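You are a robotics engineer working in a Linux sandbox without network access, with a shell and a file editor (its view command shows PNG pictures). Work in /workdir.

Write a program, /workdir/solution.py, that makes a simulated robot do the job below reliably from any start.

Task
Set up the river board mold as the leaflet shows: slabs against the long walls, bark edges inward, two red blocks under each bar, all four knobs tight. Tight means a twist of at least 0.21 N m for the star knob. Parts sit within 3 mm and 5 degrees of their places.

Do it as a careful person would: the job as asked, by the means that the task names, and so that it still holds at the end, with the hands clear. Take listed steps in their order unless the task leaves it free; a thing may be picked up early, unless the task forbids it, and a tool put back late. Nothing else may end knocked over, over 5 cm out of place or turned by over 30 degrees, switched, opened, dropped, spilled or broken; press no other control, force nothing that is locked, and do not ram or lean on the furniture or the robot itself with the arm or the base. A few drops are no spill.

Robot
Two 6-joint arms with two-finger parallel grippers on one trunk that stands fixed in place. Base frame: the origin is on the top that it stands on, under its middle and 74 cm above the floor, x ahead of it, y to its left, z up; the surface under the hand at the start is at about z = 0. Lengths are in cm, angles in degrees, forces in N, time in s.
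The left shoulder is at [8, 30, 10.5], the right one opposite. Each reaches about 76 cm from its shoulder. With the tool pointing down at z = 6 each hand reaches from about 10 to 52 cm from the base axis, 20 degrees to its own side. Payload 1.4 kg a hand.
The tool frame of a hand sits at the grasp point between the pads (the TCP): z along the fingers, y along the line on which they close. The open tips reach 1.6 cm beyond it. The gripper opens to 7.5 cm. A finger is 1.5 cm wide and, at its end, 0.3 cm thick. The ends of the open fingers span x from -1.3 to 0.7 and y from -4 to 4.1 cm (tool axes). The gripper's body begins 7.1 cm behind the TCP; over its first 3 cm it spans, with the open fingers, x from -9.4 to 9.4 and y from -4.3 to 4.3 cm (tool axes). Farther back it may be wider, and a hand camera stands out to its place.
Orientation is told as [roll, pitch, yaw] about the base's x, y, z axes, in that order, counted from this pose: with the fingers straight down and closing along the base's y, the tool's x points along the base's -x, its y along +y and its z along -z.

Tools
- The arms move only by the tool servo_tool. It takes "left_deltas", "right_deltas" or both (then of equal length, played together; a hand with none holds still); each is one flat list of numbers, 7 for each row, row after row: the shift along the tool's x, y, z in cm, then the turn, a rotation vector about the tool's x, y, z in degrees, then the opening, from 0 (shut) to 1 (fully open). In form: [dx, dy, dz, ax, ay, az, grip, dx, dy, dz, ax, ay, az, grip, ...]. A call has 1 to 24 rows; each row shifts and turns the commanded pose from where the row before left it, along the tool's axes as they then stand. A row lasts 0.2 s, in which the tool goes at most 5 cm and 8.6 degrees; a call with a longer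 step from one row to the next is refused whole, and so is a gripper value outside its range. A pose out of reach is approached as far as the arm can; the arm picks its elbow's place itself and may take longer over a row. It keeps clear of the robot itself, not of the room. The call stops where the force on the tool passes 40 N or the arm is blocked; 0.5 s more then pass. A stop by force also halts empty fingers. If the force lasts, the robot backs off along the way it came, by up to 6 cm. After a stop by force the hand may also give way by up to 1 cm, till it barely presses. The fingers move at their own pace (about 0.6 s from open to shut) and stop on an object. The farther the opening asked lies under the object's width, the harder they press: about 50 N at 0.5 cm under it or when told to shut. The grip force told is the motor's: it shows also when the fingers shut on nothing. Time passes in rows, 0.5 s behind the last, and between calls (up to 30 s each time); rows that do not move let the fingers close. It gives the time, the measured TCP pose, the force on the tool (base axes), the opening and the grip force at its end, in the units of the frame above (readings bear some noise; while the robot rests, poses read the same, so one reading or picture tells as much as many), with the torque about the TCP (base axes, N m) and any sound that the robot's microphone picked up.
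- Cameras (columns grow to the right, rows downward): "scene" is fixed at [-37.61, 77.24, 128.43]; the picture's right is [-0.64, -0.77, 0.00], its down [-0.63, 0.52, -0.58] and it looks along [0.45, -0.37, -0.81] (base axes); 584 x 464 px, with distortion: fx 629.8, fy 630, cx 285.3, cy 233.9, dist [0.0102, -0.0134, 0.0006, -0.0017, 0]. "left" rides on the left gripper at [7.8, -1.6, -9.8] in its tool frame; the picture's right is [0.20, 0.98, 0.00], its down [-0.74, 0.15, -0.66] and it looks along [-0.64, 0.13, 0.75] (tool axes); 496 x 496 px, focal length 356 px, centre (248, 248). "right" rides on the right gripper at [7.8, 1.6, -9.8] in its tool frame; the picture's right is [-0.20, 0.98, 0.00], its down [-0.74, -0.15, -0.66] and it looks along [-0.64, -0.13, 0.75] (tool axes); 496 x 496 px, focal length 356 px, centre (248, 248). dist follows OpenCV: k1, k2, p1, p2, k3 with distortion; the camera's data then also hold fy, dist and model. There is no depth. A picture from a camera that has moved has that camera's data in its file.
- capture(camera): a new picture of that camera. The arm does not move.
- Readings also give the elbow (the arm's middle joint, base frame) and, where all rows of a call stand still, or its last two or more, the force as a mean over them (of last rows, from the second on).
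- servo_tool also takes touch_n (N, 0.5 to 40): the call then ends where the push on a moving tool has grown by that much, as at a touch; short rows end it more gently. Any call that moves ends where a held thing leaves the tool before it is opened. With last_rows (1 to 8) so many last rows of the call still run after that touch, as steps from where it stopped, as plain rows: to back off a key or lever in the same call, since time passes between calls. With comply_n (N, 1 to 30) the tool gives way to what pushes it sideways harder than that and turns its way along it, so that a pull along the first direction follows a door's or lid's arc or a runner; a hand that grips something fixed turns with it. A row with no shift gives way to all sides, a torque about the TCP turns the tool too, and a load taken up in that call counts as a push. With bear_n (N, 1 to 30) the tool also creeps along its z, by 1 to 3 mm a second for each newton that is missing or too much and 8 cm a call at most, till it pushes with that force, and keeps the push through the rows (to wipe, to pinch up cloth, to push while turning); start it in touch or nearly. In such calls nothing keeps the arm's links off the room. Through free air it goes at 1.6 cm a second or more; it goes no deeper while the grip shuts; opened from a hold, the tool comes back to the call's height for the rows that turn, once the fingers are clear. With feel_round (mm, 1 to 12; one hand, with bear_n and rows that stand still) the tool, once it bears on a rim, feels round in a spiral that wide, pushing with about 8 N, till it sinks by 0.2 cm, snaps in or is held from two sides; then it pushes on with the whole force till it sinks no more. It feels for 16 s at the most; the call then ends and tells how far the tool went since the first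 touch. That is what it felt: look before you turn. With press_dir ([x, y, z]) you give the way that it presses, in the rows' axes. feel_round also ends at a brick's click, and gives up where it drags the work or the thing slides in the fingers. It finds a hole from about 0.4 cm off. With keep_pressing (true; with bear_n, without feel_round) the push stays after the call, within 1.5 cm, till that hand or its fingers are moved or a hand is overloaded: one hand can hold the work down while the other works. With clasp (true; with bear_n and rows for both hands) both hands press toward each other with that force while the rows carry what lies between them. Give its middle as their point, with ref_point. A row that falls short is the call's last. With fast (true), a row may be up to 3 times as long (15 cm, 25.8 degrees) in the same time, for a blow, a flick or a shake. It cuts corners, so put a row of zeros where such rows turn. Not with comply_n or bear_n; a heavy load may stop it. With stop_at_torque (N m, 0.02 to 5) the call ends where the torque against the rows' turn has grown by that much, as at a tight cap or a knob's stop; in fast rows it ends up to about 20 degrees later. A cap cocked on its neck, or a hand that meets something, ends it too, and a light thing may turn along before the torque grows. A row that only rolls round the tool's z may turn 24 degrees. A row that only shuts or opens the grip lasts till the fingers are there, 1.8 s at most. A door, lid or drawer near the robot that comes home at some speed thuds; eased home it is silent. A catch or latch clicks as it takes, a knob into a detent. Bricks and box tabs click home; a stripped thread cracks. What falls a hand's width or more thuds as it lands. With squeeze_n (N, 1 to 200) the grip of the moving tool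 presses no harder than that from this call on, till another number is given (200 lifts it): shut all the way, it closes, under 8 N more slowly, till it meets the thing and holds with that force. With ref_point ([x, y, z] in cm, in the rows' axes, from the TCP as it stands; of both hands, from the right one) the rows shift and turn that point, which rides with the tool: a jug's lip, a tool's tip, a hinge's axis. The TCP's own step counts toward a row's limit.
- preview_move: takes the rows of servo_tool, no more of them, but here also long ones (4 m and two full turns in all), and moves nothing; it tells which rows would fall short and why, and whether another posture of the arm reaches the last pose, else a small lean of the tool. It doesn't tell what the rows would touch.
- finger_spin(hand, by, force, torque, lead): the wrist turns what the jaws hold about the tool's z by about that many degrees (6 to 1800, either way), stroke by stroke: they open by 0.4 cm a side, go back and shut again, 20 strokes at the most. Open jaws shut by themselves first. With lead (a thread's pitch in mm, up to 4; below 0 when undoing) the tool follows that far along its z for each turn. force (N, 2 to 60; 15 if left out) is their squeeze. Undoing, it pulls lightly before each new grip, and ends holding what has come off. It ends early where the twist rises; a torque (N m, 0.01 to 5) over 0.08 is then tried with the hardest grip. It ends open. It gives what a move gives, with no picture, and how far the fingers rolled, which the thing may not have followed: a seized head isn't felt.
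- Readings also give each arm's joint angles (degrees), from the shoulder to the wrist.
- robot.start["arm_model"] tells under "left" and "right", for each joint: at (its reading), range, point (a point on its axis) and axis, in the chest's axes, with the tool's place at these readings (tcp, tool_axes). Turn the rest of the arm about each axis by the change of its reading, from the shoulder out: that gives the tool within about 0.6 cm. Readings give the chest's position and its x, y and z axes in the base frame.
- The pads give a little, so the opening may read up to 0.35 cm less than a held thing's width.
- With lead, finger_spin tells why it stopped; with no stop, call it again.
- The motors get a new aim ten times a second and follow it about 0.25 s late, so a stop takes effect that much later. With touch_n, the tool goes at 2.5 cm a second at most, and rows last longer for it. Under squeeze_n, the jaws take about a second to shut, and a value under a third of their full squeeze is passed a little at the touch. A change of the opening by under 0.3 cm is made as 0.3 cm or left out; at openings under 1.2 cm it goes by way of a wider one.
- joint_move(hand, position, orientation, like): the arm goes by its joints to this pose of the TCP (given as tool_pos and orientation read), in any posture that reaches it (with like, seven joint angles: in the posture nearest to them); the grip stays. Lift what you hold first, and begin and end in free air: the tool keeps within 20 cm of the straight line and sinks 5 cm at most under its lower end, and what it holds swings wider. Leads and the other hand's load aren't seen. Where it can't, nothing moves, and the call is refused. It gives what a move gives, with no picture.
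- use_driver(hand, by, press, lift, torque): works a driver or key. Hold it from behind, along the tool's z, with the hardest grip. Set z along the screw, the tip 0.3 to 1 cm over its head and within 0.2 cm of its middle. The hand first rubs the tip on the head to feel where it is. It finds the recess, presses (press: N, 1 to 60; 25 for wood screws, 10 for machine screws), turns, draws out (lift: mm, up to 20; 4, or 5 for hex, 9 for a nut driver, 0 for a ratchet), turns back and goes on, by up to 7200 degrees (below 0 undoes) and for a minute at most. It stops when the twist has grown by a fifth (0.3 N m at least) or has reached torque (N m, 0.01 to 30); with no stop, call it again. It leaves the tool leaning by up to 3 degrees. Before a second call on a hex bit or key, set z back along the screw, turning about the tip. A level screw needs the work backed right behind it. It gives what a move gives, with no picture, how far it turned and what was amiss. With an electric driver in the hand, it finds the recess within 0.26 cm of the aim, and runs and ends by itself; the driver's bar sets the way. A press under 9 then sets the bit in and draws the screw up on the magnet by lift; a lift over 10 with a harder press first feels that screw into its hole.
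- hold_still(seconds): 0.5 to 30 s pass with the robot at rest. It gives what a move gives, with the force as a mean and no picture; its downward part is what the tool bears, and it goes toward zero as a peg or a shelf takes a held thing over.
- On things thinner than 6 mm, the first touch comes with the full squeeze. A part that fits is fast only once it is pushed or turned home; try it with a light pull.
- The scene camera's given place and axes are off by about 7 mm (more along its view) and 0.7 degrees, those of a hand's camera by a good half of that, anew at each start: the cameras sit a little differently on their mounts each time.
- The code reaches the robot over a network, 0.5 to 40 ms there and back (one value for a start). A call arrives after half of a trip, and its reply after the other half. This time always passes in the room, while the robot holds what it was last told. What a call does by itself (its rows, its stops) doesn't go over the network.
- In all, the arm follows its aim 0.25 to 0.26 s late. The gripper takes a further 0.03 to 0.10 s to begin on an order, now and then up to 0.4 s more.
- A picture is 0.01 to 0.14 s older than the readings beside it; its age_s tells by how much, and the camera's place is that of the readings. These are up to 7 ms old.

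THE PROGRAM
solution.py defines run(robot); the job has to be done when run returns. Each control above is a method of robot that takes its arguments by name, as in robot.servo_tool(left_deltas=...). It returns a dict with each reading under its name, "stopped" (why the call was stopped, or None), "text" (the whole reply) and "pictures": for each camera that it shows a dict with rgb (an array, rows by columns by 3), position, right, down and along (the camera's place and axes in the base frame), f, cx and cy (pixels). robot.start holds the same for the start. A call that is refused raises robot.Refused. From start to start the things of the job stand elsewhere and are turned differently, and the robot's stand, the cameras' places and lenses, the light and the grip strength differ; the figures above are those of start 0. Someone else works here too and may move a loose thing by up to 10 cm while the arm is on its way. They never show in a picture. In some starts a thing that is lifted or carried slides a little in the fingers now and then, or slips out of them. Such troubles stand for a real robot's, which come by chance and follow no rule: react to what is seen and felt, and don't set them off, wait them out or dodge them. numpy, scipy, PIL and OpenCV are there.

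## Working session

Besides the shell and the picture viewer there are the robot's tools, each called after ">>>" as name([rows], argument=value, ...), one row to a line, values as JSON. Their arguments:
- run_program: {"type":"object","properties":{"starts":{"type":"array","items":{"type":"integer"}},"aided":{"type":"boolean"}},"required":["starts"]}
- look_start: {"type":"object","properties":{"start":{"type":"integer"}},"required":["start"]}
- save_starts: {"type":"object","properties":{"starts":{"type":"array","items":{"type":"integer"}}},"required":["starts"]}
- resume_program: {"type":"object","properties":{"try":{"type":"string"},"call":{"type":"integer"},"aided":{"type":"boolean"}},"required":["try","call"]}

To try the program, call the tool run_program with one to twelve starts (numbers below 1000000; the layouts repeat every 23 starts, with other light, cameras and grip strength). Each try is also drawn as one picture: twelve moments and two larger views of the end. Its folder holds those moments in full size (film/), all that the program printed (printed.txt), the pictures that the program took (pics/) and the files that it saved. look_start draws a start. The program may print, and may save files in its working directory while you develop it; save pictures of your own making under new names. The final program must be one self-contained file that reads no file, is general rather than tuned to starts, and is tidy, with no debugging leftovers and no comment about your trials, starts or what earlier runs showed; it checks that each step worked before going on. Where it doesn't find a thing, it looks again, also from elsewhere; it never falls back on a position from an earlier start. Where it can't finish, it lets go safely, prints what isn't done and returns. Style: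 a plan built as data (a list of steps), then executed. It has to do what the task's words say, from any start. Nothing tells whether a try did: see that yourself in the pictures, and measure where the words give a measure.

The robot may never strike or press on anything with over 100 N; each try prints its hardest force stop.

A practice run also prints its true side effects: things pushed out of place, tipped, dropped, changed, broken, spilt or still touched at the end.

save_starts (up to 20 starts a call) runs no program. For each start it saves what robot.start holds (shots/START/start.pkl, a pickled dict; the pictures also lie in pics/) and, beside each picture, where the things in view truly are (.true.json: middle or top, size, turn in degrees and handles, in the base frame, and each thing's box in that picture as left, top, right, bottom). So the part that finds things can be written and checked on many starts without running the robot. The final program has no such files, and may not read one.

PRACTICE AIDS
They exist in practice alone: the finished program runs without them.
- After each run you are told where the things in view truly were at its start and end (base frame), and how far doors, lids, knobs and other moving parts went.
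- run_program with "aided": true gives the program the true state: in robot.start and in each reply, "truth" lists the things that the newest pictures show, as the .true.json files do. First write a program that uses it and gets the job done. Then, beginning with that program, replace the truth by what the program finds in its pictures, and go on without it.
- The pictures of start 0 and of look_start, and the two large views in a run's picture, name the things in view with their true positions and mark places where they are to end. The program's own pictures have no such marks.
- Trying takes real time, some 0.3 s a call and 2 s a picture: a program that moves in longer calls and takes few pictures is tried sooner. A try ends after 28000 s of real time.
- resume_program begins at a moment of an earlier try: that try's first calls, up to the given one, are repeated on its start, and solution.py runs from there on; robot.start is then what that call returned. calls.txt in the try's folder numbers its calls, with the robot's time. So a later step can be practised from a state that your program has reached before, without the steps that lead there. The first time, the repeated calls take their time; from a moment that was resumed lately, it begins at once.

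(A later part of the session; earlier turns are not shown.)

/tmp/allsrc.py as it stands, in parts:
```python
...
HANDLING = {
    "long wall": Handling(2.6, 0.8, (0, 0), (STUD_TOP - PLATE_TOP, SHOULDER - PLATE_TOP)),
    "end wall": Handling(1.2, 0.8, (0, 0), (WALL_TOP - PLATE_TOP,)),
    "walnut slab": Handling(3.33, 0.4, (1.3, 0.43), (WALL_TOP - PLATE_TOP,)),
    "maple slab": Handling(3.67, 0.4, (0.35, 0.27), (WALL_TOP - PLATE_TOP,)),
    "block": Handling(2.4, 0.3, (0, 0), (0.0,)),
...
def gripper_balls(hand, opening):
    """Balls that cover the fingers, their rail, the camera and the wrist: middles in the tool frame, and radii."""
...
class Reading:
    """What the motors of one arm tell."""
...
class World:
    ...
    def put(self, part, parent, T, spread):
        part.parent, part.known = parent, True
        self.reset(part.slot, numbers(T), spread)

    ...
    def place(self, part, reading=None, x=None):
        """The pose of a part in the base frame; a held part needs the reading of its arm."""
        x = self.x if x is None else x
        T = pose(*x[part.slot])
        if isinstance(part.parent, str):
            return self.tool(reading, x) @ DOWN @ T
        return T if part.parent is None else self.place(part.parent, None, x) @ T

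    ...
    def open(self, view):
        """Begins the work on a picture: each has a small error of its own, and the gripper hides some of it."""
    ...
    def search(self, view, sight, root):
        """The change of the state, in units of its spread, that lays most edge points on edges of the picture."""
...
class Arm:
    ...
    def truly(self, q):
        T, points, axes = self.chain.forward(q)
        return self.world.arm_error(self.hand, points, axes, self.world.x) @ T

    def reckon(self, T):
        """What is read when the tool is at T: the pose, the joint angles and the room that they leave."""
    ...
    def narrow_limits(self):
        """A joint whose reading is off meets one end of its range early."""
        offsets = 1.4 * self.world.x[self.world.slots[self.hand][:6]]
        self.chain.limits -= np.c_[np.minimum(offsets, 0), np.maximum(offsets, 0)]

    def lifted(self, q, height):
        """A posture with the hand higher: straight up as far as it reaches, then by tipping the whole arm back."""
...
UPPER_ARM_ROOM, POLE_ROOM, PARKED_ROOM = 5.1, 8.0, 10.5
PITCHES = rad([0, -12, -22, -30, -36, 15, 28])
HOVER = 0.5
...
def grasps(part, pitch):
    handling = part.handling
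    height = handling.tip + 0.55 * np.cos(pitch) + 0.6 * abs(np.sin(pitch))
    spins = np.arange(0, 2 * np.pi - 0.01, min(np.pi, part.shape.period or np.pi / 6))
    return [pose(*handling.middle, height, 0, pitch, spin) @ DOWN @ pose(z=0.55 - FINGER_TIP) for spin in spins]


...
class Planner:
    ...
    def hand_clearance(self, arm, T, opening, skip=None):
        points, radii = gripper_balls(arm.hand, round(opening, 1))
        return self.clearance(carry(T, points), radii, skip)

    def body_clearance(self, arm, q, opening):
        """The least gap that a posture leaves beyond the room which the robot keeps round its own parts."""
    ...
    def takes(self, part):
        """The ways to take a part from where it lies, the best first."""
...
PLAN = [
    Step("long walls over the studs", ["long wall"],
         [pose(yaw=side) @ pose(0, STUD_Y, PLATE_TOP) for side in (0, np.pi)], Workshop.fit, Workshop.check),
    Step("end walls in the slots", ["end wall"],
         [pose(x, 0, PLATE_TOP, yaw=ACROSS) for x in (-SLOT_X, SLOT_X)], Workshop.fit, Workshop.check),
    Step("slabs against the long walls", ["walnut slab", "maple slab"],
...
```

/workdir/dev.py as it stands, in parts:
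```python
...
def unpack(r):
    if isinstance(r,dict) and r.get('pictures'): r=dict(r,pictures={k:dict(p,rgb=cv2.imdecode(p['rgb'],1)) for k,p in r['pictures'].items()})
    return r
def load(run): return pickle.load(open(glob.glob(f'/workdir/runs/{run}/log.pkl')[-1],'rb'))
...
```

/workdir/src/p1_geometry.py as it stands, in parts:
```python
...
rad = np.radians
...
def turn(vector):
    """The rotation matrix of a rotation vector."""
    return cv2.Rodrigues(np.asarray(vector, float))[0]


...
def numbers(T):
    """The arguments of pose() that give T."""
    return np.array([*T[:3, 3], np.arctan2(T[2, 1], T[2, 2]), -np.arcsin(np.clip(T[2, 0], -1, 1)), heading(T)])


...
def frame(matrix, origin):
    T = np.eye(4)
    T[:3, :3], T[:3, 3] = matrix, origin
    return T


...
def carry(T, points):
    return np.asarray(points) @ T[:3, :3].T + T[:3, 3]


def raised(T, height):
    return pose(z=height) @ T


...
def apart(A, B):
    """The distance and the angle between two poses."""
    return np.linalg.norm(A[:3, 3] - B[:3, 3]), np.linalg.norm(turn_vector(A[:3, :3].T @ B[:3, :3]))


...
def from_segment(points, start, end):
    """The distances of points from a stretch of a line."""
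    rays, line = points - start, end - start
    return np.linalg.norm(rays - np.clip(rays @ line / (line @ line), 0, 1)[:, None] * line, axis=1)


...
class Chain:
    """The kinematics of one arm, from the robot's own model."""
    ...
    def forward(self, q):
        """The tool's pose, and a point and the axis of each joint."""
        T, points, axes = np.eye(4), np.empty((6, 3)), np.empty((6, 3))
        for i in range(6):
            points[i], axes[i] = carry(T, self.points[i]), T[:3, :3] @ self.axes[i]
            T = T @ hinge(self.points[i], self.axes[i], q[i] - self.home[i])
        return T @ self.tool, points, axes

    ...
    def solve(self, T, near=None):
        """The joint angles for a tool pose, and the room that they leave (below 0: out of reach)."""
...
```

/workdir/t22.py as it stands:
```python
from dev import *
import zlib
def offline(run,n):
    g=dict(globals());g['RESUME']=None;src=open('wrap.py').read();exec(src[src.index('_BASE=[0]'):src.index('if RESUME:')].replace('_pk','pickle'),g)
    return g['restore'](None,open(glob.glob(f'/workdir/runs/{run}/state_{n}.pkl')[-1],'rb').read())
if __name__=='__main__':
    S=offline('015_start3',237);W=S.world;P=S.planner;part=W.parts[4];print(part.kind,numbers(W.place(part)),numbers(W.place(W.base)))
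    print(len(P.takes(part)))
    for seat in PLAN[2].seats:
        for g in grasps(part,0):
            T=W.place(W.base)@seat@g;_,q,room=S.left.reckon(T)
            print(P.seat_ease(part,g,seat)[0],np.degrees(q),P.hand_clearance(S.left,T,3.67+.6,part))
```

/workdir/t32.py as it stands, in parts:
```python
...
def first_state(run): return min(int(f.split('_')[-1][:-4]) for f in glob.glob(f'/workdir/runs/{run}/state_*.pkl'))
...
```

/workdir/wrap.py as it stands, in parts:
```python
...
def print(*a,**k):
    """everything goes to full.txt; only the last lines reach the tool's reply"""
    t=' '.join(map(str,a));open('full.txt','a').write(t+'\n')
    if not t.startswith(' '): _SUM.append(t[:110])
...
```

```bash
cd /workdir; sed -n 1,280p src/p7_work.py
```

```text
# ---------------------------------------------------------------- the work

KIT = ["base"] + ["long wall"] * 2 + ["walnut slab", "maple slab"] + ["end wall", "bar"] * 2 + ["block", "knob"] * 4


def vantage(swing, reach, side):
    """A posture from which a hand's camera looks steeply down, to the inner (1) or outer (-1) side of its arm."""
    shoulder, elbow, wrist, tilt = {"near": (-28, 102, 82, 22), "middle": (-10, 88, 81, 22), "far": (10, 66, 78, 27)}[reach]
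    return rad([swing, shoulder, elbow, wrist, 90 - side * tilt, side * 104])


VANTAGES = {
    "left": [vantage(0, "near", -1), vantage(-20, "near", -1), vantage(-70, "near", -1), vantage(-55, "middle", -1),
             vantage(-60, "far", -1), vantage(-40, "far", -1), vantage(-20, "far", -1), vantage(-70, "far", 1),
             vantage(-90, "near", 1), vantage(-45, "near", 1), vantage(5, "middle", 1), vantage(60, "far", 1)],
    "right": [vantage(70, "far", -1), vantage(45, "middle", -1), vantage(60, "far", 1), vantage(40, "middle", 1),
              vantage(45, "near", 1), vantage(20, "middle", 1), vantage(15, "near", 1), vantage(-15, "near", 1)]}
PARKED = {"left": vantage(-25, "near", 1), "right": vantage(-30, "near", -1)}

STILL = np.r_[0.03, 0.03, 0, 0, 0, rad(0.1)]
IN_HAND = np.r_[0.3, 0.1, 0.2, rad([1.5, 2.5, 1.5])]
SLIDES = (0.25 * IN_HAND, IN_HAND, IN_HAND * [3, 1, 4, 1, 4, 1])
SEATED = np.r_[0.12, 0.12, 0.12, rad([0.7, 0.7, 1.0])]

# How far aside of and above its seat a part may seem. Studs and slots guide the walls, so only a gross miss counts.
LEEWAY = {"long wall": (0.7, 0.9), "end wall": (0.6, 0.9), "block": (0.2, 0.35), "bar": (0.3, 0.35)}

# The reach of the strokes with which a part feels for its way, and each try's direction and shift to the side.
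SWEEP = 1.1
SWEEPS = [(rad(angle), aside) for angle, aside in
          ((0, 0), (45, 0), (0, 0.3), (180, 0.3), (135, 0), (90, 0.3), (270, 0.3), (180, 0))]

# A slab is laid off its wall by a finger's room. Its way down leads one end and then the other past the end walls.
SLAB_GAP, SLAB_TILT = 1.35, rad(4)
SLAB_WAY = ((0.35, 4.3), (0.35, 3.0), (-0.15, 3.0), (-0.15, 1.6))
KNOB_TORQUE, THREAD = 0.3, 6 * 2 * np.pi


class Workshop:
    """The two arms, what is known of the table, and the skills that the plan calls on."""

    def __init__(self, robot):
        self.robot, self.world, self.room = robot, World(KIT), Room()
        self.arms = {hand: Arm(robot, hand, self.world) for hand in ("left", "right")}
        self.left = self.arms["left"]
        self.planner = Planner(self.world, self.room, self.arms)

    # ---- looking

    def survey(self):
        """Finds the errors of arms and cameras, the parts, and what else stands on the table."""
        world, views = self.world, []
        for hand, arm in self.arms.items():
            world.match_fingers(View(self.robot.start["pictures"][hand], arm.reading))
            arm.swing([arm.lifted(arm.reading.q, 6), PARKED[hand] if hand == "right" else VANTAGES[hand][0]])
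        for hand, arm in self.arms.items():
            for q in VANTAGES[hand]:
                arm.swing([q])
                views.append(arm.picture())
            arm.swing([PARKED[hand]])
        prior = world.P.copy()
        for view in views:
            self.read(view, least=0.8)
        world.P = prior
        for part in world.parts:
            world.loosen(part.slot, lying(2.0, rad(6)))
        for view in views:
            self.read(view, least=0.62)
        for view in views:
            world.open(view)
            self.room.add(world, view)
        self.room.finish(world)
        for arm in self.arms.values():
            arm.narrow_limits()
        print('survey',sum(p.known for p in world.parts),np.degrees(world.x[:6]))  #DEV

    def read(self, view, least):
        """Sets a picture right by the parts that are known, and looks for the others in it."""
        world = self.world
        world.open(view)
        known = world.in_view(view)
        share = world.match(view, known) if known else None
        absent = set()
        for part in world.parts if share is None or share > 0.45 else ():
            if part.known and part.parent is None and vacant(world, view, part):
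                part.known = False
            if not part.known and part.kind not in absent and not discover(world, view, part, least):
                absent.add(part.kind)

    def seek(self, part):
        """Looks for a part from above, first where it was last and then all over the table."""
        world, last = self.world, self.world.place(part)[:2, 3]
        part.known = False
        looks = [(arm, q + [shift, 0, 0, 0, 0, 0], shift) for shift in (0, rad(-11))
                 for hand, arm in self.arms.items() for q in VANTAGES[hand]]
        looks.sort(key=lambda look: np.linalg.norm(look[0].truly(look[1])[:2, 3] - last) - 200 * look[2])
        for arm, q, _ in looks:
            self.travel(arm, q)
            view = arm.picture()
            if rediscover(world, view, part):
                return self.room.finish(world)
        raise Trouble(f"the {part.kind} was not found")

    def sight_loose(self, arm, part):
        """Looks at a part that lies on the table."""
        world, view = self.world, arm.picture()
        if not (world.follow(view, [part], [lying(0.5, rad(2.5))], 0.7)
                or rediscover(world, view, part, world.place(part)[:2, 3], 13)):
            self.seek(part)

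    def sight_held(self, arm, view, fresh=False):
        """Measures how a part that was just taken sits in the fingers, or whether it has slid since."""
        world, part = self.world, arm.held
        if not arm.holds(part):
            raise Trouble(f"the {part.kind} is not in the fingers")
        x, P = world.x.copy(), world.P.copy()
        if world.follow(view, [part], SLIDES, 0.65) is False:
            raise Trouble(f"the {part.kind} does not show in the fingers")
        if not fresh and np.dot(apart(pose(*x[part.slot]), pose(*world.x[part.slot])), (1, part.shape.high[0])) < 0.2:
            world.x, world.P = x, P
        print('   held',np.r_[self.world.x[part.slot[:3]],np.degrees(self.world.x[part.slot[3:]])],arm.reading.opening)  #DEV

    def sight_mold(self, view):
        """Sets the picture right by the base and what is seated on it."""
        world = self.world
        parts = [world.base] + [part for part in world.parts if part.known and part.parent is world.base]
        if world.follow(view, parts, [STILL, lying(0.4, rad(1.5))], 0.55) is False:
            raise Trouble("the mold is not where it was")

    # ---- carrying

    def remoteness(self, part):
        """How far a part lies from the left arm."""
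        return np.linalg.norm(self.world.place(part)[:2, 3] - self.left.chain.foot) if part.known else np.inf

    def park(self, but=None):
        for arm in self.arms.values():
            if arm is not but and np.abs(arm.reading.q - PARKED[arm.hand]).max() > 0.1:
                arm.swing(self.planner.path(arm, PARKED[arm.hand]))

    def travel(self, arm, q):
        """Takes an arm to a posture, with the other one out of its way."""
        self.park(but=arm)
        arm.swing(self.planner.path(arm, q))

    def travel_over(self, arm, T, height):
        _, q, room = arm.reckon(T)
        if room < 0:
            raise Trouble(f"the {arm.hand} arm does not reach")
        self.travel(arm, arm.lifted(q, height))

    def grasp_of(self, arm):
        """The tool's pose in the frame of the part that it holds."""
        return inverse(DOWN @ pose(*self.world.x[arm.held.slot]))

    def pick(self, part, take):
        """Takes a part. Tells whether it did: not if it was moved meanwhile, or slid in the fingers."""
        world, arm = self.world, take.arm
        planned, form, height = world.place(part), part.form, part.shape.height + 1.3
        arm.opening = take.opening
        self.travel_over(arm, planned @ take.approach, height)
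        here, on_table = arm.reading, part.parent is None
        self.sight_loose(arm, part)
        now = world.place(part)
        if part.shape.round:
            now = min(alike(part, now), key=lambda T: apart(T, planned)[1])
        distance, angle = apart(now, planned)
        print(' pick',part.form,arm.hand,numbers(now)[[0,1,5]],'moved %.2f %.1f'%(distance,np.degrees(angle)))  #DEV
        T = now @ take.approach
        if arm.reading is not here or part.form != form or distance > 1.5 or angle > rad(15) or arm.reckon(T)[2] < rad(0.5):
            return False
        arm.settle(arm.truly(arm.lifted(arm.reckon(T)[1], height)), within=0.3)
        if arm.settle(T, within=0.15) < part.handling.tip + 0.2:
            arm.grip(0)
        else:
            self.planner.missed.append((arm.hand, T))
        if not arm.holds(part):
            print('MISSED',part.form,arm.reading.opening)  #DEV
            if arm.opening == 0:
                part.form = min(part.forms, key=lambda form: abs(HANDLING[form].width - arm.reading.opening))
            arm.grip(take.opening)
            arm.lift(height)
            return False
        arm.held, arm.grasp = part, take.grasp
        world.put(part, arm.hand, DOWN @ inverse(take.grasp), IN_HAND)
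        arm.lift(2.5)
        self.sight_held(arm, arm.picture(), fresh=True)
        slid = inverse(take.grasp) @ self.grasp_of(arm)
        if on_table and (abs(slid[2, 3]) > 0.7 or slid[2, 2] < np.cos(rad(12))):
            print('SLID',part.kind,numbers(slid))  #DEV
            self.set_down(arm, now, take.opening)
        return arm.held is part

    def let_go(self, arm, opening, parent, T, spread):
        """Opens the fingers on a part that rests at T."""
        part, arm.held = arm.held, None
        self.world.put(part, parent, T, spread)
        arm.aim = blend(arm.aim, arm.reading.tool, 0.5)
        arm.grip(0, LIGHT_SQUEEZE)
        arm.grip(opening, LIGHT_SQUEEZE)

    def set_down(self, arm, goal, opening):
        """Puts the held part on the table."""
        part, T = arm.held, goal @ self.grasp_of(arm)
        if apart(T, arm.tool())[0] > 3:
            self.travel_over(arm, T, 2.0)
            arm.settle(raised(T, 0.8), within=0.4)
        arm.glide(raised(T, -0.5), pace=0.3)
        x, y, *_, yaw = numbers(self.world.place(part, arm.reading))
        print(' set down',numbers(self.world.place(part, arm.reading)))  #DEV
        self.let_go(arm, opening, None, pose(x, y, yaw=yaw), lying(0.2, rad(1.5)))
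        arm.lift(part.shape.height + 1.5)

    def stand_up(self, part):
        """Tips a fallen part over its edge, on a free place, and draws the fingers out from under it."""
        take, goal = self.planner.tumble(part)
        if self.pick(part, take):
            arm, T = take.arm, goal @ self.grasp_of(take.arm)
            self.travel_over(arm, T, 2.0)
            arm.settle(raised(T, 0.8), within=0.3)
            arm.settle(raised(T, -0.15), within=0.3, touching=True)
            print(' tipped',numbers(inverse(goal)@self.world.place(part,arm.reading)),np.degrees(arm.reading.q),arm.reading.force)  #DEV
            self.let_go(arm, arm.reading.opening + 0.5, None, pose(*goal[:2, 3], yaw=heading(goal)), FLAT)
            arm.go([drawn_back(arm.aim)], pace=0.25)
            arm.lift(5.0)
            part.known = False

    def unload(self, arm):
        """Puts what a hand holds on a free place of the table. If the hand is empty, its part counts as lost."""
        part, world = arm.held, self.world
        arm.grip(0)
        if arm.reading.opening < 0.5:
            world.put(part, None, pose(*arm.tool()[:2, 3]), FLAT)
            arm.held, part.known = None, False
            return
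        arm.lift(3.0)
        opening = min(arm.reading.opening + 2.5, FULLY_OPEN)
        for spot in self.planner.stopovers(part, world.place(part, arm.reading)):
            for goal in alike(part, spot):
                if self.planner.ease(arm, goal @ arm.grasp, opening, part) > 1:
                    world.put(part, arm.hand, DOWN @ inverse(arm.grasp), IN_HAND)
                    return self.set_down(arm, goal, opening)
        raise Trouble(f"no place for the {part.kind} was found")

    def recover(self):
        """Empties both hands and draws them up."""
        for arm in self.arms.values():
            for _ in range(3):
                try:
                    if arm.held:
                        self.unload(arm)
                    if arm.tool()[2, 3] < 16:
                        arm.grip(min(arm.reading.opening + 1.2, FULLY_OPEN) if arm.opening == 0 else arm.opening)
                        arm.lift(6.0)
                    break
                except Trouble as trouble:
                    print("While clearing a hand:", trouble)

    def fetch(self, part, seats):
        """Gets a part into the left hand, held so that it can go on one of these seats. Returns its number."""
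        self.planner.missed.clear()
        for _ in range(9):
            if not part.known:
                self.seek(part)
            if part.form != part.kind:
                self.stand_up(part)
                continue
            take, seat, stopover = self.planner.route(part, seats)
            if self.pick(part, take):
                if seat is not None:
                    return seat
                self.set_down(take.arm, stopover, take.opening)
        raise Trouble(f"the {part.kind} could not be taken")

    # ---- seating

    def tool_for(self, goal):
        """Where the tool has to be for the held part to be at this pose in the mold."""
        return self.world.place(self.world.base) @ goal @ self.grasp_of(self.left)
```

```bash
cd /workdir; sed -n 281,530p src/p7_work.py
```

```text
    def offset(self, part, goal):
        """How far a part is off a pose in the mold: the shift of its middle, and the worst miss of its two ends."""
        world = self.world
        T = inverse(world.place(world.base) @ goal) @ world.place(part, self.left.reading)
        ends = np.array([[-1, 0, 0], [1, 0, 0]]) * min(part.shape.high[0], STUD_Y) * (not part.shape.round)
        return T[:3, 3], np.abs(carry(T, ends) - ends).max(axis=0)

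    def look_down(self):
        view = self.left.picture()
        self.sight_held(self.left, view)
        self.sight_mold(view)

    def align(self, goal, within, touching=False):
        """Brings the held part to a pose over the mold, by its pictures."""
        arm = self.left
        for _ in range(3):
            arm.settle(self.tool_for(goal), touching=touching)
            self.look_down()
            shift, miss = self.offset(arm.held, goal)
            print('  align',10*shift,10*miss)  #DEV
            if miss[:2].max() < within:
                return

    def sink(self, goal, height):
        """Lowers the held part to a height over its seat with trembling joints. Returns the height that it gets to."""
        arm = self.left
        start, end = arm.aim, arm.reckon(self.tool_for(raised(goal, height)))[0]
        count = max(5, int(apart(start, end)[0] / 0.4))
        aims = [blend(start, end, (i + 1) / count) for i in range(count)] + [end] * 3
        rows = np.arange(len(aims))
        arm.go(arm.shaken(aims, 0.6 * (-1) ** rows * np.minimum(1, rows[::-1] / 4)))
        shift, miss = self.offset(arm.held, goal)
        print('  sink %.2f'%height,10*shift,10*miss,arm.reading.force)  #DEV
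        return shift[2]

    def sweep(self, goal, height, angle, aside=0.0):
        """Drags the held part crosswise over what it has caught on, with a light push, so that it can drop past."""
        arm = self.left
        strokes = np.array([(0, 0), (0, 1), (0, -1), (0, 0), (1, 0), (-1, 0), (0, 0)]) * SWEEP + [aside, 0]
        spots = [goal @ pose(*pose(yaw=angle)[:2, :2] @ stroke, height - 0.65) for stroke in strokes]
        arm.go([arm.reckon(self.tool_for(spot))[0] for spot in spots], pace=0.28)
        print('  sweep',10*self.offset(arm.held, goal)[0])  #DEV

    def insert(self, goal):
        """Leads the held part past its ledges and onto its seat. It never leans on one by more than a few newtons."""
        arm, ledges = self.left, self.left.held.handling.ledges
        height, sweeps = ledges[0] + HOVER, list(SWEEPS)
        self.align(raised(goal, height), within=0.08)
        arm.settle(self.tool_for(raised(goal, ledges[0] - 0.3)), within=0.2, touching=True)
        while sweeps:
            ledge = next((ledge for ledge in ledges if ledge < height + 0.7), 0)
            before, height = height, self.sink(goal, max(min(height, ledge) - 0.9, -0.55))
            if height < 0.3 or height < 0.45 and ledge == 0:
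                return
            if height > before - 0.3:
                height = max(height, min((ledge for ledge in ledges if ledge > height - 0.7), default=0))
                self.align(raised(goal, height + HOVER), within=0.12)
                self.sweep(goal, height, *sweeps.pop(0))
        raise Trouble(f"the {arm.held.kind} does not go in")

    def bring(self, part, seat):
        """Carries the held part to well over its seat, and returns the pose that it is to take there."""
        arm, entry = self.left, part.handling.ledges[0]
        ease, goal = self.planner.seat_ease(part, self.grasp_of(arm), seat)
        if not ease:
            raise Trouble(f"the {part.kind} cannot be seated as it is held")
        self.travel_over(arm, self.tool_for(raised(goal, entry + HOVER)), 1.5)
        self.look_down()
        return goal

    def release(self, goal):
        """Lets go of a seated part, as widely as there is room, and draws the fingers up."""
        arm, part = self.left, self.left.held
        openings = np.minimum(arm.reading.opening + np.array([3.4, 2.4, 1.5, 0.7]), FULLY_OPEN)
        roomy = (o for o in openings if self.planner.hand_clearance(arm, raised(arm.tool(), 0.5), o, part) > 0.4)
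        self.let_go(arm, next(roomy, openings[-1]), self.world.base, goal, SEATED)
        arm.lift(max(3.0, part.handling.ledges[0] + 0.5))

    def fit(self, part, seat):
        """Lowers a wall or a bar onto its seat."""
        goal = self.bring(part, seat)
        self.insert(goal)
        self.release(goal)

    def lay(self, goal):
        """Brings the held part exactly over its seat, all but touching it, and lets it go."""
        part, above = self.left.held, raised(goal, 0.06)
        self.align(above, within=0.08, touching=True)
        print('  laid',10*self.offset(part, goal)[0],TRU(self,part,goal))  #DEV
        if self.offset(part, above)[1].max() > 0.4:
            raise Trouble(f"the {part.kind} does not get down to its place")
        self.release(goal)

    def lay_block(self, part, seat):
        goal = self.bring(part, seat)
        self.align(raised(goal, HOVER), within=0.2)
        self.lay(goal)

    def lay_slab(self, part, seat):
        """Leads a slab between the end walls, first one end and then the other, and lays it down."""
        goal = self.bring(part, seat)
        way = [goal @ pose(x, 0, height, pitch=-SLAB_TILT) for x, height in SLAB_WAY]
        self.align(way[0], within=0.15)
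        for T in way[1:]:
            self.left.settle(self.tool_for(T), within=0.2, touching=True)
        self.look_down()
        print('  between',10*self.offset(part, way[-1])[1])  #DEV
        if self.offset(part, way[-1])[1][2] > 0.4:
            raise Trouble(f"the {part.kind} has caught on an end wall")
        self.lay(goal)

    # ---- checking

    def inspect(self, part, seat):
        """Looks at a part in the mold. Returns how far it is off its seat, like offset."""
        arm, world, expected = self.left, self.world, pose(*self.world.x[part.slot])
        goal = min(alike(part, seat), key=lambda T: apart(T, expected)[1])
        if apart(arm.tool(), world.place(part))[0] > 12:
            grasp = max(grasps(part, 0), key=lambda grasp: arm.reckon(world.place(part) @ grasp)[2])
            self.travel_over(arm, world.place(part) @ grasp, 4.0)
        arm.opening = FULLY_OPEN
        arm.lift(2.0)
        view = arm.picture()
        part.known = False
        self.sight_mold(view)
        flat = part.kind == "block" or "slab" in part.kind
        world.put(part, world.base, expected, 0)
        if not world.follow(view, [part], [lying(0.35, rad(1.5)), lying(0.9, rad(4))] if flat else [SEATED, 4 * SEATED], 0.6):
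            part.known, part.seat = False, None
            raise Trouble(f"the {part.kind} does not show at its place")
        shift, miss = self.offset(part, goal)
        print(' INSPECT',part.kind,10*shift,10*miss,TRU(self,part,goal))  #DEV
        return shift, miss

    def check(self, part, seat):
        """Makes sure that a part sits right. If it does not, it is to be taken and seated again."""
        shift, miss = self.inspect(part, seat)
        aside, above = LEEWAY[part.kind]
        if np.linalg.norm(shift[:2]) > aside or miss[2] > above:
            part.seat = None
            raise Trouble(f"the {part.kind} is off its place")

    def push(self, part, home):
        """Pushes a slab by its bark edge, with shut fingers, from where it lies to this pose against the wall."""
        arm, world, handling = self.left, self.world, part.handling
        bark = pose(handling.middle[0], SLAB_BACK - handling.width - 0.4, 0.6 + FINGER_TIP)
        start, end = world.place(part) @ bark, world.place(world.base) @ home @ bark
        spin = max((DOWN, pose(yaw=np.pi) @ DOWN), key=lambda T: arm.reckon(end @ T)[2] - apart(end @ T, arm.tool())[1])
        start = frame(end[:3, :3], start[:3, 3])
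        arm.opening = 0
        self.travel_over(arm, start @ pose(y=-0.6) @ spin, 3.5)
        for height in (1.8, 0.0):
            arm.settle(start @ pose(0, -0.6, height) @ spin, within=0.2)
        for T in (start, end):
            arm.settle(T @ pose(y=0.25) @ spin, within=0.15, touching=True)
        print('  push',numbers(inverse(end)@arm.tool())[:3],arm.reading.force)  #DEV
        arm.glide(end @ pose(y=-0.8) @ spin, pace=0.6)
        arm.lift(3.5)
        world.put(part, world.base, home, SEATED)

    def push_home(self, part, seat):
        """Pushes a slab till it lies against the long wall, midway between the end walls."""
        home = seat @ pose(y=SLAB_GAP)
        for _ in range(5):
            shift, _ = self.inspect(part, home)
            if abs(shift[0]) < 0.17 and shift[1] > -0.12:
                return
            self.push(part, home)
        if np.linalg.norm(self.inspect(part, home)[0]) > 0.3:
            raise Trouble(f"the {part.kind} does not lie against the wall")

    # ---- screwing

    def twist(self, stud, tool, angle, step):
        """Turns the tool clockwise about a stud. Returns the angle that it got through, and whether the twist stopped it."""
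        arm, before = self.left, heading(self.left.reading.tool)
        aims = [arm.reckon(stud @ pose(yaw=-yaw) @ tool)[0] for yaw in np.arange(step, angle + 1e-6, step)]
        stop = arm.play(aims, stop_at_torque=KNOB_TORQUE)
        turned = wrap(before - heading(arm.reading.tool) - np.pi / 2) + np.pi / 2
        print('  twist %.0f'%np.degrees(turned),10*(inverse(stud)@arm.tool())[:3,3],arm.reading.force,arm.reading.opening,stop)  #DEV
        return turned, bool(stop) and "torque" in stop

    def start_thread(self, part, seat):
        """Sets the held knob on its stud and turns it till it withstands a light pull."""
        arm, world, entry = self.left, self.world, part.handling.ledges[0]
        tool, angle, opening = self.planner.stroke(part, seat)
        for way in rad([0, 45, 180, 225, 90, 135]):
            goal = seat @ pose(yaw=heading(tool) - heading(self.grasp_of(arm)))
            self.travel_over(arm, self.tool_for(raised(goal, entry + HOVER)), 0.5)
            self.look_down()
            self.align(raised(goal, entry + HOVER), within=0.07)
            arm.glide(self.tool_for(raised(goal, 0.5)), pace=0.2)
            if self.offset(part, goal)[0][2] > entry - 0.4:
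                self.sweep(goal, entry - 0.2, way)
            arm.glide(self.tool_for(raised(goal, 0.2)), pace=0.2)
            print('  on stud',10*self.offset(part, goal)[0])  #DEV
            if np.linalg.norm(self.offset(part, goal)[0][:2]) < 0.5:
                part.turned, _ = self.twist(world.place(world.base) @ goal, raised(self.grasp_of(arm), 0.2), angle, TWIST_STEP)
                low = arm.tool()
                arm.play([arm.reckon(raised(low, 1.8))[0]], pace=0.3)
                print('  pull',10*(arm.tool()-low)[:3,3],arm.reading.force)  #DEV
                if arm.tool()[2, 3] - low[2, 3] < 0.6:
                    arm.play([arm.reckon(low)[0]])
                    return self.let_go(arm, opening, world.base, seat, SEATED)
            arm.lift(1.5)
        raise Trouble("the knob does not take to its thread")

    def regrip(self, stud, tool, opening):
        """Opens the fingers round a knob, turns back and takes the knob again."""
        arm = self.left
        arm.grip(opening)
        if apart(arm.tool(), stud @ tool)[0] > 1.5:
            self.travel_over(arm, stud @ tool, 3.0)
            self.sight_mold(arm.picture())
        back = wrap(heading(stud @ tool) - heading(arm.tool()) - np.pi / 2) + np.pi / 2
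        yaws = np.linspace(back, 0, int(abs(back) / TWIST_STEP) + 1, endpoint=False)[1:]
        arm.go([arm.reckon(stud @ pose(z=0.6, yaw=-yaw) @ tool)[0] for yaw in yaws])
        arm.settle(stud @ tool, within=0.4)
        arm.grip(0)
        if abs(arm.reading.opening - HANDLING["knob"].width) > 0.6:
            raise Trouble("the fingers have missed the knob")

    def tighten(self, part, seat):
        """Runs a knob down, stroke by stroke, till the twist has stopped the hand twice in a row."""
        arm, world = self.left, self.world
        tool, angle, opening = self.planner.stroke(part, seat)
        while part.turned < 2 * THREAD:
            stud = world.place(world.base) @ seat
            self.regrip(stud, tool, opening)
            turned, stopped = self.twist(stud, tool, angle, TWIST_STEP)
            part.turned += turned
            if stopped and self.twist(stud, pose(yaw=-turned) @ tool, rad(16), rad(2))[1]:
                break
        else:
            raise Trouble("the knob does not get tight")
        print(' TIGHT %.0f'%np.degrees(part.turned))  #DEV
        goal = seat @ pose(yaw=heading(inverse(stud) @ arm.tool() @ DOWN))
        world.put(part, world.base, goal, SEATED)
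        arm.grip(opening)
        arm.lift(3.0)
        if part.turned < 0.8 * THREAD and self.inspect(part, goal)[0][2] > 0.3:
            raise Trouble("the knob is stuck above its bar")
```

```bash
cd /workdir; ls runs | grep '^030' | head -20; cat > t47.py <<'E'
from t22 import *
from t32 import first_state
def why(run,kind,xy):
    S=offline(run,first_state(run));W=S.world;P=S.planner
    for narrow in (0,1):
        if narrow: [a.narrow_limits() for a in S.arms.values()]
        part=min((p for p in W.parts if p.kind==kind),key=lambda p:np.linalg.norm(W.place(p)[:2,3]-xy))
        now=W.place(part);print(run,part.kind,numbers(now),'narrow',narrow,len(P.takes(part)),np.degrees(W.x[:6]))
        arm=S.left
        for pitch in PITCHES:
            o=[]
            for g in grasps(part,pitch):
                _,q,room=arm.reckon(now@g);op=HANDLING[part.kind].width+1.6
                o.append('%.1f e%.0f w%.0f/%.1f/%.1f/%.1f'%(np.degrees(room),np.degrees(q[2]),np.degrees(q[3]),P.hand_clearance(arm,raised(now@g,.5),op,part),P.hand_clearance(arm,arm.truly(arm.lifted(q,3)),op,part),P.body_clearance(arm,q,op)) if room>-.2 else '-')
            print('  ',round(np.degrees(pitch)),' | '.join(o))
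why('030_start48','end wall',(39.5,69))
why('030_start52','end wall',(42.5,74))
why('030_start54','long wall',(30.6,53))
E
timeout 500 python3 t47.py
```

```text
030_start46
030_start47
030_start48
030_start49
030_start50
030_start51
030_start52
030_start53
030_start54
030_start55
030_start56
030_start57
030_start48 end wall [39.5  69.15  0.01  0.   -0.    0.05] narrow 0 4 [-0.68  0.22  0.57  1.52 -0.11 -1.66]
   0 - | -
   -12 10.6 e28 w77/2.5/3.1/15.2 | -
   -22 29.6 e54 w58/2.9/3.4/18.4 | -
   -30 40.9 e67 w47/2.7/3.4/18.8 | -
   -36 48.9 e75 w39/2.7/3.4/19.2 | -
   15 - | -9.4 e73 w54/2.5/3.6/18.5
   28 - | -7.9 e86 w38/1.5/3.3/19.0
030_start48 end wall [39.5  69.15  0.01  0.   -0.    0.05] narrow 1 4 [-0.68  0.22  0.57  1.52 -0.11 -1.66]
   0 - | -
   -12 8.4 e28 w77/2.5/3.1/15.2 | -
   -22 27.4 e54 w58/2.9/3.4/18.4 | -
   -30 38.7 e67 w47/2.7/3.4/18.8 | -
   -36 46.7 e75 w39/2.7/3.4/19.2 | -
   15 - | -9.4 e73 w54/2.5/3.6/18.5
   28 - | -7.9 e86 w38/1.5/3.3/19.0
030_start52 end wall [42.52 74.45  0.    0.    0.    0.13] narrow 0 1 [-0.59  0.04  0.34  1.03  1.7  -0.9 ]
   0 - | -
   -12 - | -
   -22 - | -
   -30 - | -
   -36 37.1 e45 w51/2.2/4.7/18.9 | -
   15 - | -
   28 - | -
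030_start52 end wall [42.52 74.45  0.    0.    0.    0.13] narrow 1 1 [-0.59  0.04  0.34  1.03  1.7  -0.9 ]
   0 - | -
   -12 - | -
   -22 - | -
   -30 - | -
   -36 35.7 e45 w51/2.2/4.7/18.9 | -
   15 - | -
   28 - | -
030_start54 long wall [30.59 52.82  0.    0.   -0.   -0.01] narrow 0 7 [ 0.13 -0.14  0.27  1.76  0.85 -0.42]
   0 31.9 e97 w56/2.1/2.7/16.1 | -
   -12 42.8 e107 w45/2.2/2.7/17.1 | -
   -22 51.7 e115 w36/2.2/2.8/17.3 | -
   -30 53.3 e122 w29/2.1/2.7/17.2 | -
   -36 48.7 e126 w24/1.9/2.7/17.1 | -
   15 16.8 e82 w71/1.8/2.6/13.6 | -7.3 e125 w38/2.0/2.7/16.6
   28 2.7 e68 w85/1.0/1.9/10.1 | -3.2 e134 w25/1.3/2.4/15.2
030_start54 long wall [30.59 52.82  0.    0.   -0.   -0.01] narrow 1 6 [ 0.13 -0.14  0.27  1.76  0.85 -0.42]
   0 29.4 e97 w56/2.1/2.7/16.1 | -
   -12 40.3 e107 w45/2.2/2.7/17.1 | -
   -22 49.2 e115 w36/2.2/2.8/17.3 | -
   -30 52.9 e122 w29/2.1/2.7/17.2 | -
   -36 48.3 e126 w24/1.9/2.7/17.1 | -
   15 14.3 e82 w71/1.8/2.6/13.6 | -7.3 e125 w38/2.0/2.7/16.6
   28 0.3 e68 w85/1.0/1.9/10.1 | -3.2 e134 w25/1.3/2.4/15.2
```

```bash
cd /workdir; cat > t47.py <<'E'
from t22 import *
from t32 import first_state
def why(run,stepi):
    S=offline(run,first_state(run));W=S.world;P=S.planner
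    [a.narrow_limits() for a in S.arms.values()]
    print(run,numbers(W.place(W.base)),np.degrees(S.left.chain.limits).round().tolist())
    for st in PLAN[:stepi]:
        for p,seat in zip([p for p in W.parts if p.kind in st.kinds],st.seats): W.put(p,W.base,seat,0)
    st=PLAN[stepi];part=[p for p in W.parts if p.kind in st.kinds][0];arm=S.left;h=part.handling
    for seat in st.seats:
        for pitch in PITCHES[:3].tolist()+[PITCHES[5]]:
            o=[]
            for g in grasps(part,pitch):
                T=W.place(W.base)@seat@g
                _,q,room=arm.reckon(T);op=h.width+.6
                o.append('%.1f up%.1f q%s/%.1f/%.1f/%.1f'%(np.degrees(room),np.degrees(arm.reckon(raised(T,h.ledges[0]+HOVER+.2))[2]),np.degrees(q).round(),P.hand_clearance(arm,raised(T,.5),op,part),P.hand_clearance(arm,arm.truly(arm.lifted(q,3)),op,part),P.body_clearance(arm,q,op)) if room>-.2 else '-')
            print('  ',round(np.degrees(pitch)),' | '.join(o))
why('030_start48',1)
why('030_start52',1)
why('030_start55',1)
why('030_start54',0)
E
timeout 500 python3 t47.py
```

```text
030_start48 [27.96 33.4  -0.02 -0.    0.    0.04] [[-147.0, 173.0], [-88.0, 118.0], [2.0, 174.0], [-88.0, 86.0], [2.0, 178.0], [-116.0, 118.0]]
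   0 19.7 up10.9 q[-35. -33. 145.  66.  91.  59.]/0.7/0.7/-0.5 | 16.3 up7.8 q[ 10. -38. 147.  70.  90. -77.]/0.4/0.7/-0.9
   -12 17.7 up9.4 q[-18. -39. 146.  68. 102.  75.]/0.4/0.5/-0.7 | 13.1 up4.8 q[-11. -38. 146.  73.  79. -98.]/0.4/1.1/-0.6
   -22 14.3 up5.9 q[ -1. -39. 146.  72. 112.  93.]/0.4/0.5/-0.8 | 0.6 up0.7 q[ -27.  -32.  144.   76.   71. -115.]/0.4/-0.1/-0.2
   15 19.3 up9.7 q[-49. -20. 143.  67.  81.  44.]/1.2/1.7/0.3 | 17.6 up8.1 q[ 30. -30. 148.  68. 102. -56.]/0.4/0.4/-1.0
   0 27.7 up19.6 q[-13.  17. 103.  58.  90.  80.]/1.3/3.0/18.3 | 28.1 up19.9 q[  2.  16. 104.  58.  90. -85.]/1.3/3.0/18.3
   -12 27.8 up19.6 q[ -7.  16. 103.  58. 102.  86.]/1.3/3.5/18.4 | 24.3 up17.9 q[ -5.  16. 103.  60.  78. -91.]/1.3/3.5/18.3
   -22 26.0 up18.6 q[ -1.  16. 104.  59. 112.  92.]/1.3/3.7/18.5 | 18.4 up15.0 q[-10.  17. 101.  63.  69. -97.]/1.3/3.7/18.5
   15 25.0 up17.1 q[-20.  22. 100.  61.  76.  73.]/1.2/2.7/18.4 | 28.0 up20.0 q[  9.  19. 104.  58. 105. -77.]/1.2/2.7/18.4
030_start52 [28.7  31.39 -0.01 -0.    0.    0.01] [[-147.0, 173.0], [-88.0, 118.0], [2.0, 175.0], [-88.0, 87.0], [2.0, 176.0], [-117.0, 118.0]]
   0 19.8 up10.9 q[-27. -33. 146.  67.  89.  64.]/1.0/1.0/-0.2 | 18.0 up9.3 q[ 16. -36. 147.  69.  88. -73.]/1.0/1.0/-0.7
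   -12 17.5 up9.1 q[-10. -38. 146.  69. 101.  81.]/1.0/1.0/-0.4 | 15.1 up6.7 q[ -3. -37. 146.  71.  77. -92.]/1.0/1.1/-0.5
   -22 14.0 up5.5 q[  7. -36. 146.  73. 110.  98.]/1.0/1.1/-0.5 | 7.3 up2.7 q[ -19.  -33.  145.   75.   68. -109.]/1.0/1.4/-0.1
   15 19.7 up10.1 q[-43. -21. 144.  67.  78.  47.]/1.2/1.6/0.2 | 18.9 up9.3 q[ 35. -26. 147.  68. 100. -54.]/1.0/1.0/-0.7
   0 27.5 up19.5 q[ -9.  18. 102.  59.  89.  81.]/1.3/3.0/18.3 | 27.8 up19.7 q[  5.  18. 103.  59.  88. -84.]/1.3/3.0/18.3
   -12 27.2 up19.0 q[ -3.  17. 102.  59. 101.  88.]/1.3/3.5/18.3 | 26.2 up18.1 q[ -1.  17. 102.  60.  76. -90.]/1.3/3.5/18.4
   -22 24.8 up17.6 q[  2.  17. 102.  61. 110.  93.]/1.3/3.7/18.5 | 20.8 up15.7 q[ -6.  18. 101.  63.  67. -96.]/1.3/3.7/18.5
   15 25.5 up17.6 q[-16.  22. 100.  61.  74.  74.]/1.2/2.7/18.4 | 27.1 up19.2 q[ 13.  21. 102.  59. 103. -76.]/1.2/2.7/18.4
030_start55 [28.44 27.94 -0.01  0.    0.   -0.02] [[-148.0, 173.0], [-88.0, 118.0], [2.0, 175.0], [-88.0, 88.0], [5.0, 178.0], [-117.0, 118.0]]
   0 18.7 up10.0 q[-13. -36. 147.  69.  92.  77.]/0.8/0.8/-0.8 | 20.7 up11.8 q[ 30. -33. 146.  67.  91. -61.]/0.9/0.8/-0.5
   -12 15.7 up7.2 q[  6. -37. 146.  72. 104.  96.]/0.8/1.1/-0.5 | 18.6 up10.2 q[ 13. -37. 146.  69.  80. -78.]/0.8/0.8/-0.7
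   -22 5.4 up3.2 q[ 22. -32. 144.  76. 112. 113.]/0.8/1.4/-0.2 | 15.2 up6.6 q[ -4. -36. 146.  73.  70. -94.]/0.8/0.8/-0.8
   15 19.6 up10.0 q[-32. -26. 147.  68.  80.  57.]/0.8/0.8/-0.7 | 20.4 up10.8 q[ 45. -20. 144.  68. 102. -45.]/1.2/1.5/0.1
   0 28.1 up20.0 q[ -3.  18. 103.  60.  92.  86.]/1.3/3.0/18.3 | 27.8 up19.7 q[ 11.  18. 102.  60.  92. -79.]/1.3/3.0/18.3
   -12 25.5 up18.3 q[  3.  17. 102.  62. 104.  93.]/1.3/3.5/18.3 | 27.5 up19.4 q[  5.  17. 102.  60.  80. -85.]/1.3/3.5/18.3
   -22 19.7 up15.7 q[  8.  18. 100.  64. 114.  98.]/1.3/3.7/18.5 | 25.9 up18.1 q[ -0.  17. 102.  62.  70. -91.]/1.3/3.7/18.5
   15 27.6 up19.6 q[-11.  21. 102.  60.  77.  78.]/1.2/2.7/18.3 | 25.5 up17.6 q[ 18.  23.  99.  62. 106. -72.]/1.2/2.7/18.4
030_start54 [23.17 26.76 -0.01  0.    0.    1.62] [[-148.0, 173.0], [-88.0, 118.0], [2.0, 175.0], [-88.0, 86.0], [2.0, 177.0], [-117.0, 118.0]]
   0 15.9 up2.4 q[ -6. -39. 148.  70.  89.  87.]/-0.2/0.7/-0.9 | 21.0 up6.7 q[ 36. -31. 145.  64.  89. -51.]/0.8/0.8/-0.2
   -12 10.3 up-1.0 q[ 14. -36. 146.  73. 101. 108.]/-0.2/1.1/-0.5 | 19.7 up6.3 q[ 20. -38. 146.  66.  78. -66.]/0.0/0.5/-0.9
   -22 -5.7 up-5.6 q[ 29. -30. 143.  77. 108. 124.]/0.1/0.0/-0.1 | 16.8 up3.6 q[  4. -40. 147.  69.  67. -82.]/-0.2/0.1/-1.2
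   15 17.4 up2.5 q[-29. -32. 149.  68.  76.  64.]/-0.2/0.0/-1.0 | 19.7 up4.3 q[ 48. -17. 141.  66.  98. -38.]/1.2/1.2/1.0
   0 30.2 up15.9 q[ 16.  -0. 123.  55.  89. -71.]/1.3/2.1/13.0 | 29.0 up15.6 q[ -4.  -3. 126.  55.  89.  89.]/1.3/2.1/12.8
   -12 30.7 up16.4 q[  8.  -3. 125.  55.  77. -79.]/1.3/3.0/12.8 | 20.0 up12.7 q[  5.  -3. 124.  59. 101.  98.]/1.3/3.0/12.8
   -22 29.9 up15.5 q[  0.  -4. 125.  56.  67. -86.]/1.3/3.1/12.8 | 11.9 up8.9 q[ 12.   0. 122.  62. 110. 106.]/1.3/3.1/12.7
   15 26.8 up12.7 q[ 25.   7. 120.  59. 102. -61.]/1.2/1.2/13.1 | 31.0 up16.4 q[-14.   0. 127.  55.  75.  78.]/1.2/1.2/12.8
```

```bash
cd /workdir; for f in t43.py t44.py t46.py dev.py; do echo "--- $f"; cat $f; done; ls runs | tail -8; grep -a -i -m12 'itself\|own \|short' runs/030_start54/calls.txt | cut -c1-260
```

```text
--- t43.py
import pickle,re,collections
o=pickle.load(open('runs/032_start54/prev.pkl','rb'))
T=collections.defaultdict(dict);why=collections.Counter()
for p,z,roll,t in o:
    m=re.search(r'\(row (\d+): ([^;]*);',t)
    T[p,z][roll]=17.4-0.4*(int(m.group(1))-2) if m else 8
    why[m.group(2) if m else t[:30]]+=1
if __name__=='__main__':
    print(why)
    print(' '*8,*['%4d'%r for r in range(-110,111,10)])
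    for k,v in T.items(): print('%3d %3d '%k,*['%4.1f'%x for x in v.values()])
--- t44.py
from t22 import *
import re
S=offline('030_start54',48);arm=S.left;ch=arm.chain
def seg(P,a,b):
    t=np.clip((P-a)@(b-a)/np.sum((b-a)**2),0,1);return np.linalg.norm(P-a-t[:,None]*(b-a),axis=1)
D=[]
for run,op,r0,dr in(('031',7.5,21,.5),('032',3.4,17.4,.4)):
  for p,z,roll,t in pickle.load(open(f'runs/{run}_start54/prev.pkl','rb')):
    m=re.search(r'\(row (\d+): ([^;]*);',t)
    if not m: continue
    r=r0-dr*(int(m.group(1))-2.5)
    X=pose(6+r,30,z,pitch=rad(p))@pose(yaw=rad(roll))@DOWN;q,_=ch.solve(X);_,P,_=ch.forward(q)
    pts,rr=gripper_balls('left',op);d=seg(carry(X,pts),P[1],P[2])-rr;i=d.argmin()
    D.append((op,p,z,roll,d[i],pts[i],X,P))
for key in sorted({d[:3] for d in D}):
    print(key,' '.join('%d:%.1f%s'%(d[3],d[4],'c' if d[5][0]>4 else 'r' if d[5][2]<-7 else 'f') for d in D if d[:3]==key and d[3]%20==0))
pickle.dump(D,open('/tmp/D.pkl','wb'))
--- t46.py
from dev import *
rows=[]
for f in sorted(glob.glob('runs/030_start*'))+sorted(glob.glob('runs/028_start*')):
    L=load(f[5:]);st=unpack(L[0][2])
    for h in('left','right'):
        ch=Chain(st,h);aim=Reading(st,h,ch).tool
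        for i,(n,k,r) in enumerate(L[1:],1):
            if n!='servo_tool' or isinstance(r,str) or h+'_deltas' not in k: continue
            for row in np.reshape(k[h+'_deltas'],(-1,7)): aim=aim@frame(turn(rad(row[3:6])),row[:3])
            R=Reading(r,h,ch)
            if r['stopped']: aim=R.tool;continue
            qa,_=ch.solve(aim,R.q);qr,_=ch.solve(R.tool,R.q)
            d=R.tool[:3,3]-aim[:3,3];u=np.r_[aim[:2,3]-ch.foot,0];u/=np.linalg.norm(u)
            rows.append((int(f[-2:]),h=='left',i,*np.degrees(qa),*np.degrees(qr-qa),*np.degrees(R.q),d@u,d[2],np.degrees(apart(aim,R.tool)[1]),'short' in r['text'] or 'reach' in r['text']))
            if int(f[-2:])==50 and i in(238,241): print(r['text'][:700])
A=np.array(rows,float);np.save('/tmp/A.npy',A)
for lo in range(5,70,5):
    m=(A[:,5]>=lo)&(A[:,5]<lo+5)
    if m.any(): print('cmd elbow',lo,m.sum(),'miss mean',A[m,9:15].mean(0).round(1),'sd',A[m,9:15].std(0).round(1),'raw min %.1f'%A[m,17].min(),'radial,z,ang',A[m,21:24].mean(0).round(2),'short',A[m,24].mean().round(2))
--- dev.py
import sys,pickle,glob,time,json
import numpy as np
np.set_printoptions(precision=2,suppress=True,linewidth=220)
_src=''.join(open(f).read() for f in sorted(glob.glob('/workdir/src/p*.py')))
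open('/tmp/allsrc.py','w').write(_src)
exec(compile(_src,'/tmp/allsrc.py','exec'))
from sheet import sheet
def overlay(W,view,parts=None,s=2):
    im=cv2.resize(view.rgb,None,fx=s,fy=s,interpolation=cv2.INTER_CUBIC)
    m=cv2.resize(view.clear,None,fx=s,fy=s)==0; im[m]=(im[m]*0.8+[0,0,40]).astype('uint8')
    parts=parts if parts is not None else W.in_view(view)
    if parts:
        S=W.sight(view,parts)
        if len(S.pixels):
            st,off=view.edges(S,4)
            ok=((st>0.25)&(np.abs(off)<1.3)).any(1)
            for p,o in zip(S.pixels,ok): cv2.circle(im,tuple(int(v*16) for v in (p+0.5)*s-0.5),12*s//2+4,(0,255,0) if o else (255,0,255),-1,cv2.LINE_AA,4)
    return im
def truth_pose(t):
    n=t['name'];x,y,z=t['centre'];a=rad(t['yaw'])
    k={'mold base':'base','long white wall':'long wall','yellow end wall':'end wall','clamp bar':'bar','dark walnut slab':'walnut slab','pale maple slab':'maple slab','red block':'block','star knob':'knob'}.get(n)
    if k in('end wall','bar'): a+=np.pi/2
    if k=='knob': a+=np.pi/6
    return k,pose(x,y,t['foot_top_z'][0],0,0,a)

def unpack(r):
    if isinstance(r,dict) and r.get('pictures'): r=dict(r,pictures={k:dict(p,rgb=cv2.imdecode(p['rgb'],1)) for k,p in r['pictures'].items()})
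    return r
def load(run): return pickle.load(open(glob.glob(f'/workdir/runs/{run}/log.pkl')[-1],'rb'))
class EndOfLog(BaseException): pass
class Replay:
    class Refused(Exception): pass
    def __init__(s,run,strict=True): s.log=load(run);s.start=unpack(s.log[0][2]);s.i=0;s.strict=strict
    def __getattr__(s,name):
        def f(**k):
            s.i+=1
            if s.i>=len(s.log) or s.log[s.i][0]!=name: raise EndOfLog(f'{s.i} {name}')
            r=s.log[s.i][2]
            if isinstance(r,str): raise s.Refused(r)
            return unpack(r)
        return f
def views_of(run):
    L=load(run);st=unpack(L[0][2]);K={h:Chain(st,h) for h in('left','right')};last=st;V=[]
    for n,k,r in L[1:]:
        if n=='capture':
            h=k['camera'];V.append(View(unpack(r)['pictures'][h],Reading(last,h,K[h]) if h in K else None))
        elif isinstance(r,dict) and 'left_tool_pos' in r: last=r
    return st,V
def truths(s):
    T={}
    for f in glob.glob(f'/workdir/shots/{s%23}/pics/*.true.json'):
        for t in json.load(open(f))['things']: T[(t['name'],tuple(t['centre']))]=t
    return [a for a in map(truth_pose,T.values()) if a[0]]
def checkpoint(*a): pass
def TRU(*a): return ''
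def FINAL(*a): pass
030_start53
030_start54
030_start55
030_start56
030_start57
031_start54
032_start54
033_start50
```

```bash
cd /workdir; cat > t48.py <<'E'
from t22 import *
import re,collections
S=offline('030_start54',48);P=S.planner
rows=[];texts=collections.Counter()
for f in sorted(glob.glob('runs/030_start*'))+sorted(glob.glob('runs/02[6-9]_start*')):
    try: L=load(f[5:])
    except Exception: continue
    st=unpack(L[0][2]);h='left'
    ch=Chain(st,h);aim=Reading(st,h,ch).tool
    for i,(n,k,r) in enumerate(L[1:],1):
        if n!='servo_tool' or isinstance(r,str) or h+'_deltas' not in k: continue
        D=np.reshape(k[h+'_deltas'],(-1,7))
        for row in D: aim=aim@frame(turn(rad(row[3:6])),row[:3])
        R=Reading(r,h,ch)
        if r['stopped']: aim=R.tool;continue
        qa,_=ch.solve(aim,R.q)
        if qa[2]<rad(135): continue
        T,(foot,sh,el,wr,*_),_=ch.forward(qa)
        pts,rr=gripper_balls('left',round(D[-1,6]*7.5,1));d=from_segment(carry(T,pts),sh,el)-0.6*rr-UPPER_ARM_ROOM
        t=r['text'];m=re.search(r'[^.\n]*(short|itself|reach)[^.\n]*',t)
        if m: texts[re.sub(r'[\d.]+','#',m.group(0))[:150]]+=1
        rows.append((f[5:],i,d.min(),pts[d.argmin()],np.degrees(qa),apart(aim,R.tool)[0],bool(m),D[-1,6]*7.5,aim[2,3]))
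pickle.dump(rows,open('/tmp/B.pkl','wb'))
print(texts)
for lo in np.arange(-2,1.5,.25):
    s=[r for r in rows if lo<=r[2]<lo+.25]
    if s: print('%.2f'%lo,len(s),'short',sum(r[6] for r in s),'miss>1.2',sum(r[5]>1.2 for r in s),collections.Counter(r[0][-2:] for r in s).most_common(6))
E
timeout 550 python3 t48.py
```

```text
Counter({"left hand out of reach, approached as far as the arm can: row # (row #: the arm would meet the robot's body; short by #": 46})
-2.00 16 short 2 miss>1.2 16 [('54', 15), ('55', 1)]
-1.75 11 short 1 miss>1.2 8 [('54', 11)]
-1.50 40 short 1 miss>1.2 30 [('54', 40)]
-1.25 9 short 0 miss>1.2 6 [('54', 9)]
-1.00 22 short 0 miss>1.2 10 [('54', 16), ('55', 4), ('t2', 2)]
-0.75 22 short 1 miss>1.2 12 [('54', 16), ('48', 3), ('52', 3)]
-0.50 29 short 1 miss>1.2 20 [('54', 23), ('29', 3), ('32', 2), ('52', 1)]
-0.25 25 short 2 miss>1.2 19 [('54', 18), ('32', 4), ('49', 3)]
0.00 33 short 2 miss>1.2 24 [('54', 23), ('32', 6), ('48', 2), ('55', 2)]
0.25 37 short 1 miss>1.2 8 [('54', 15), ('48', 8), ('t2', 6), ('52', 4), ('t3', 2), ('55', 1)]
0.50 30 short 0 miss>1.2 9 [('52', 9), ('54', 9), ('48', 6), ('32', 5), ('29', 1)]
0.75 47 short 4 miss>1.2 19 [('54', 21), ('52', 7), ('49', 6), ('32', 6), ('55', 3), ('t2', 2)]
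1.00 94 short 2 miss>1.2 58 [('55', 38), ('54', 27), ('49', 6), ('52', 6), ('48', 5), ('t3', 4)]
1.25 62 short 2 miss>1.2 26 [('32', 15), ('52', 13), ('54', 11), ('t3', 8), ('48', 5), ('55', 5)]
```

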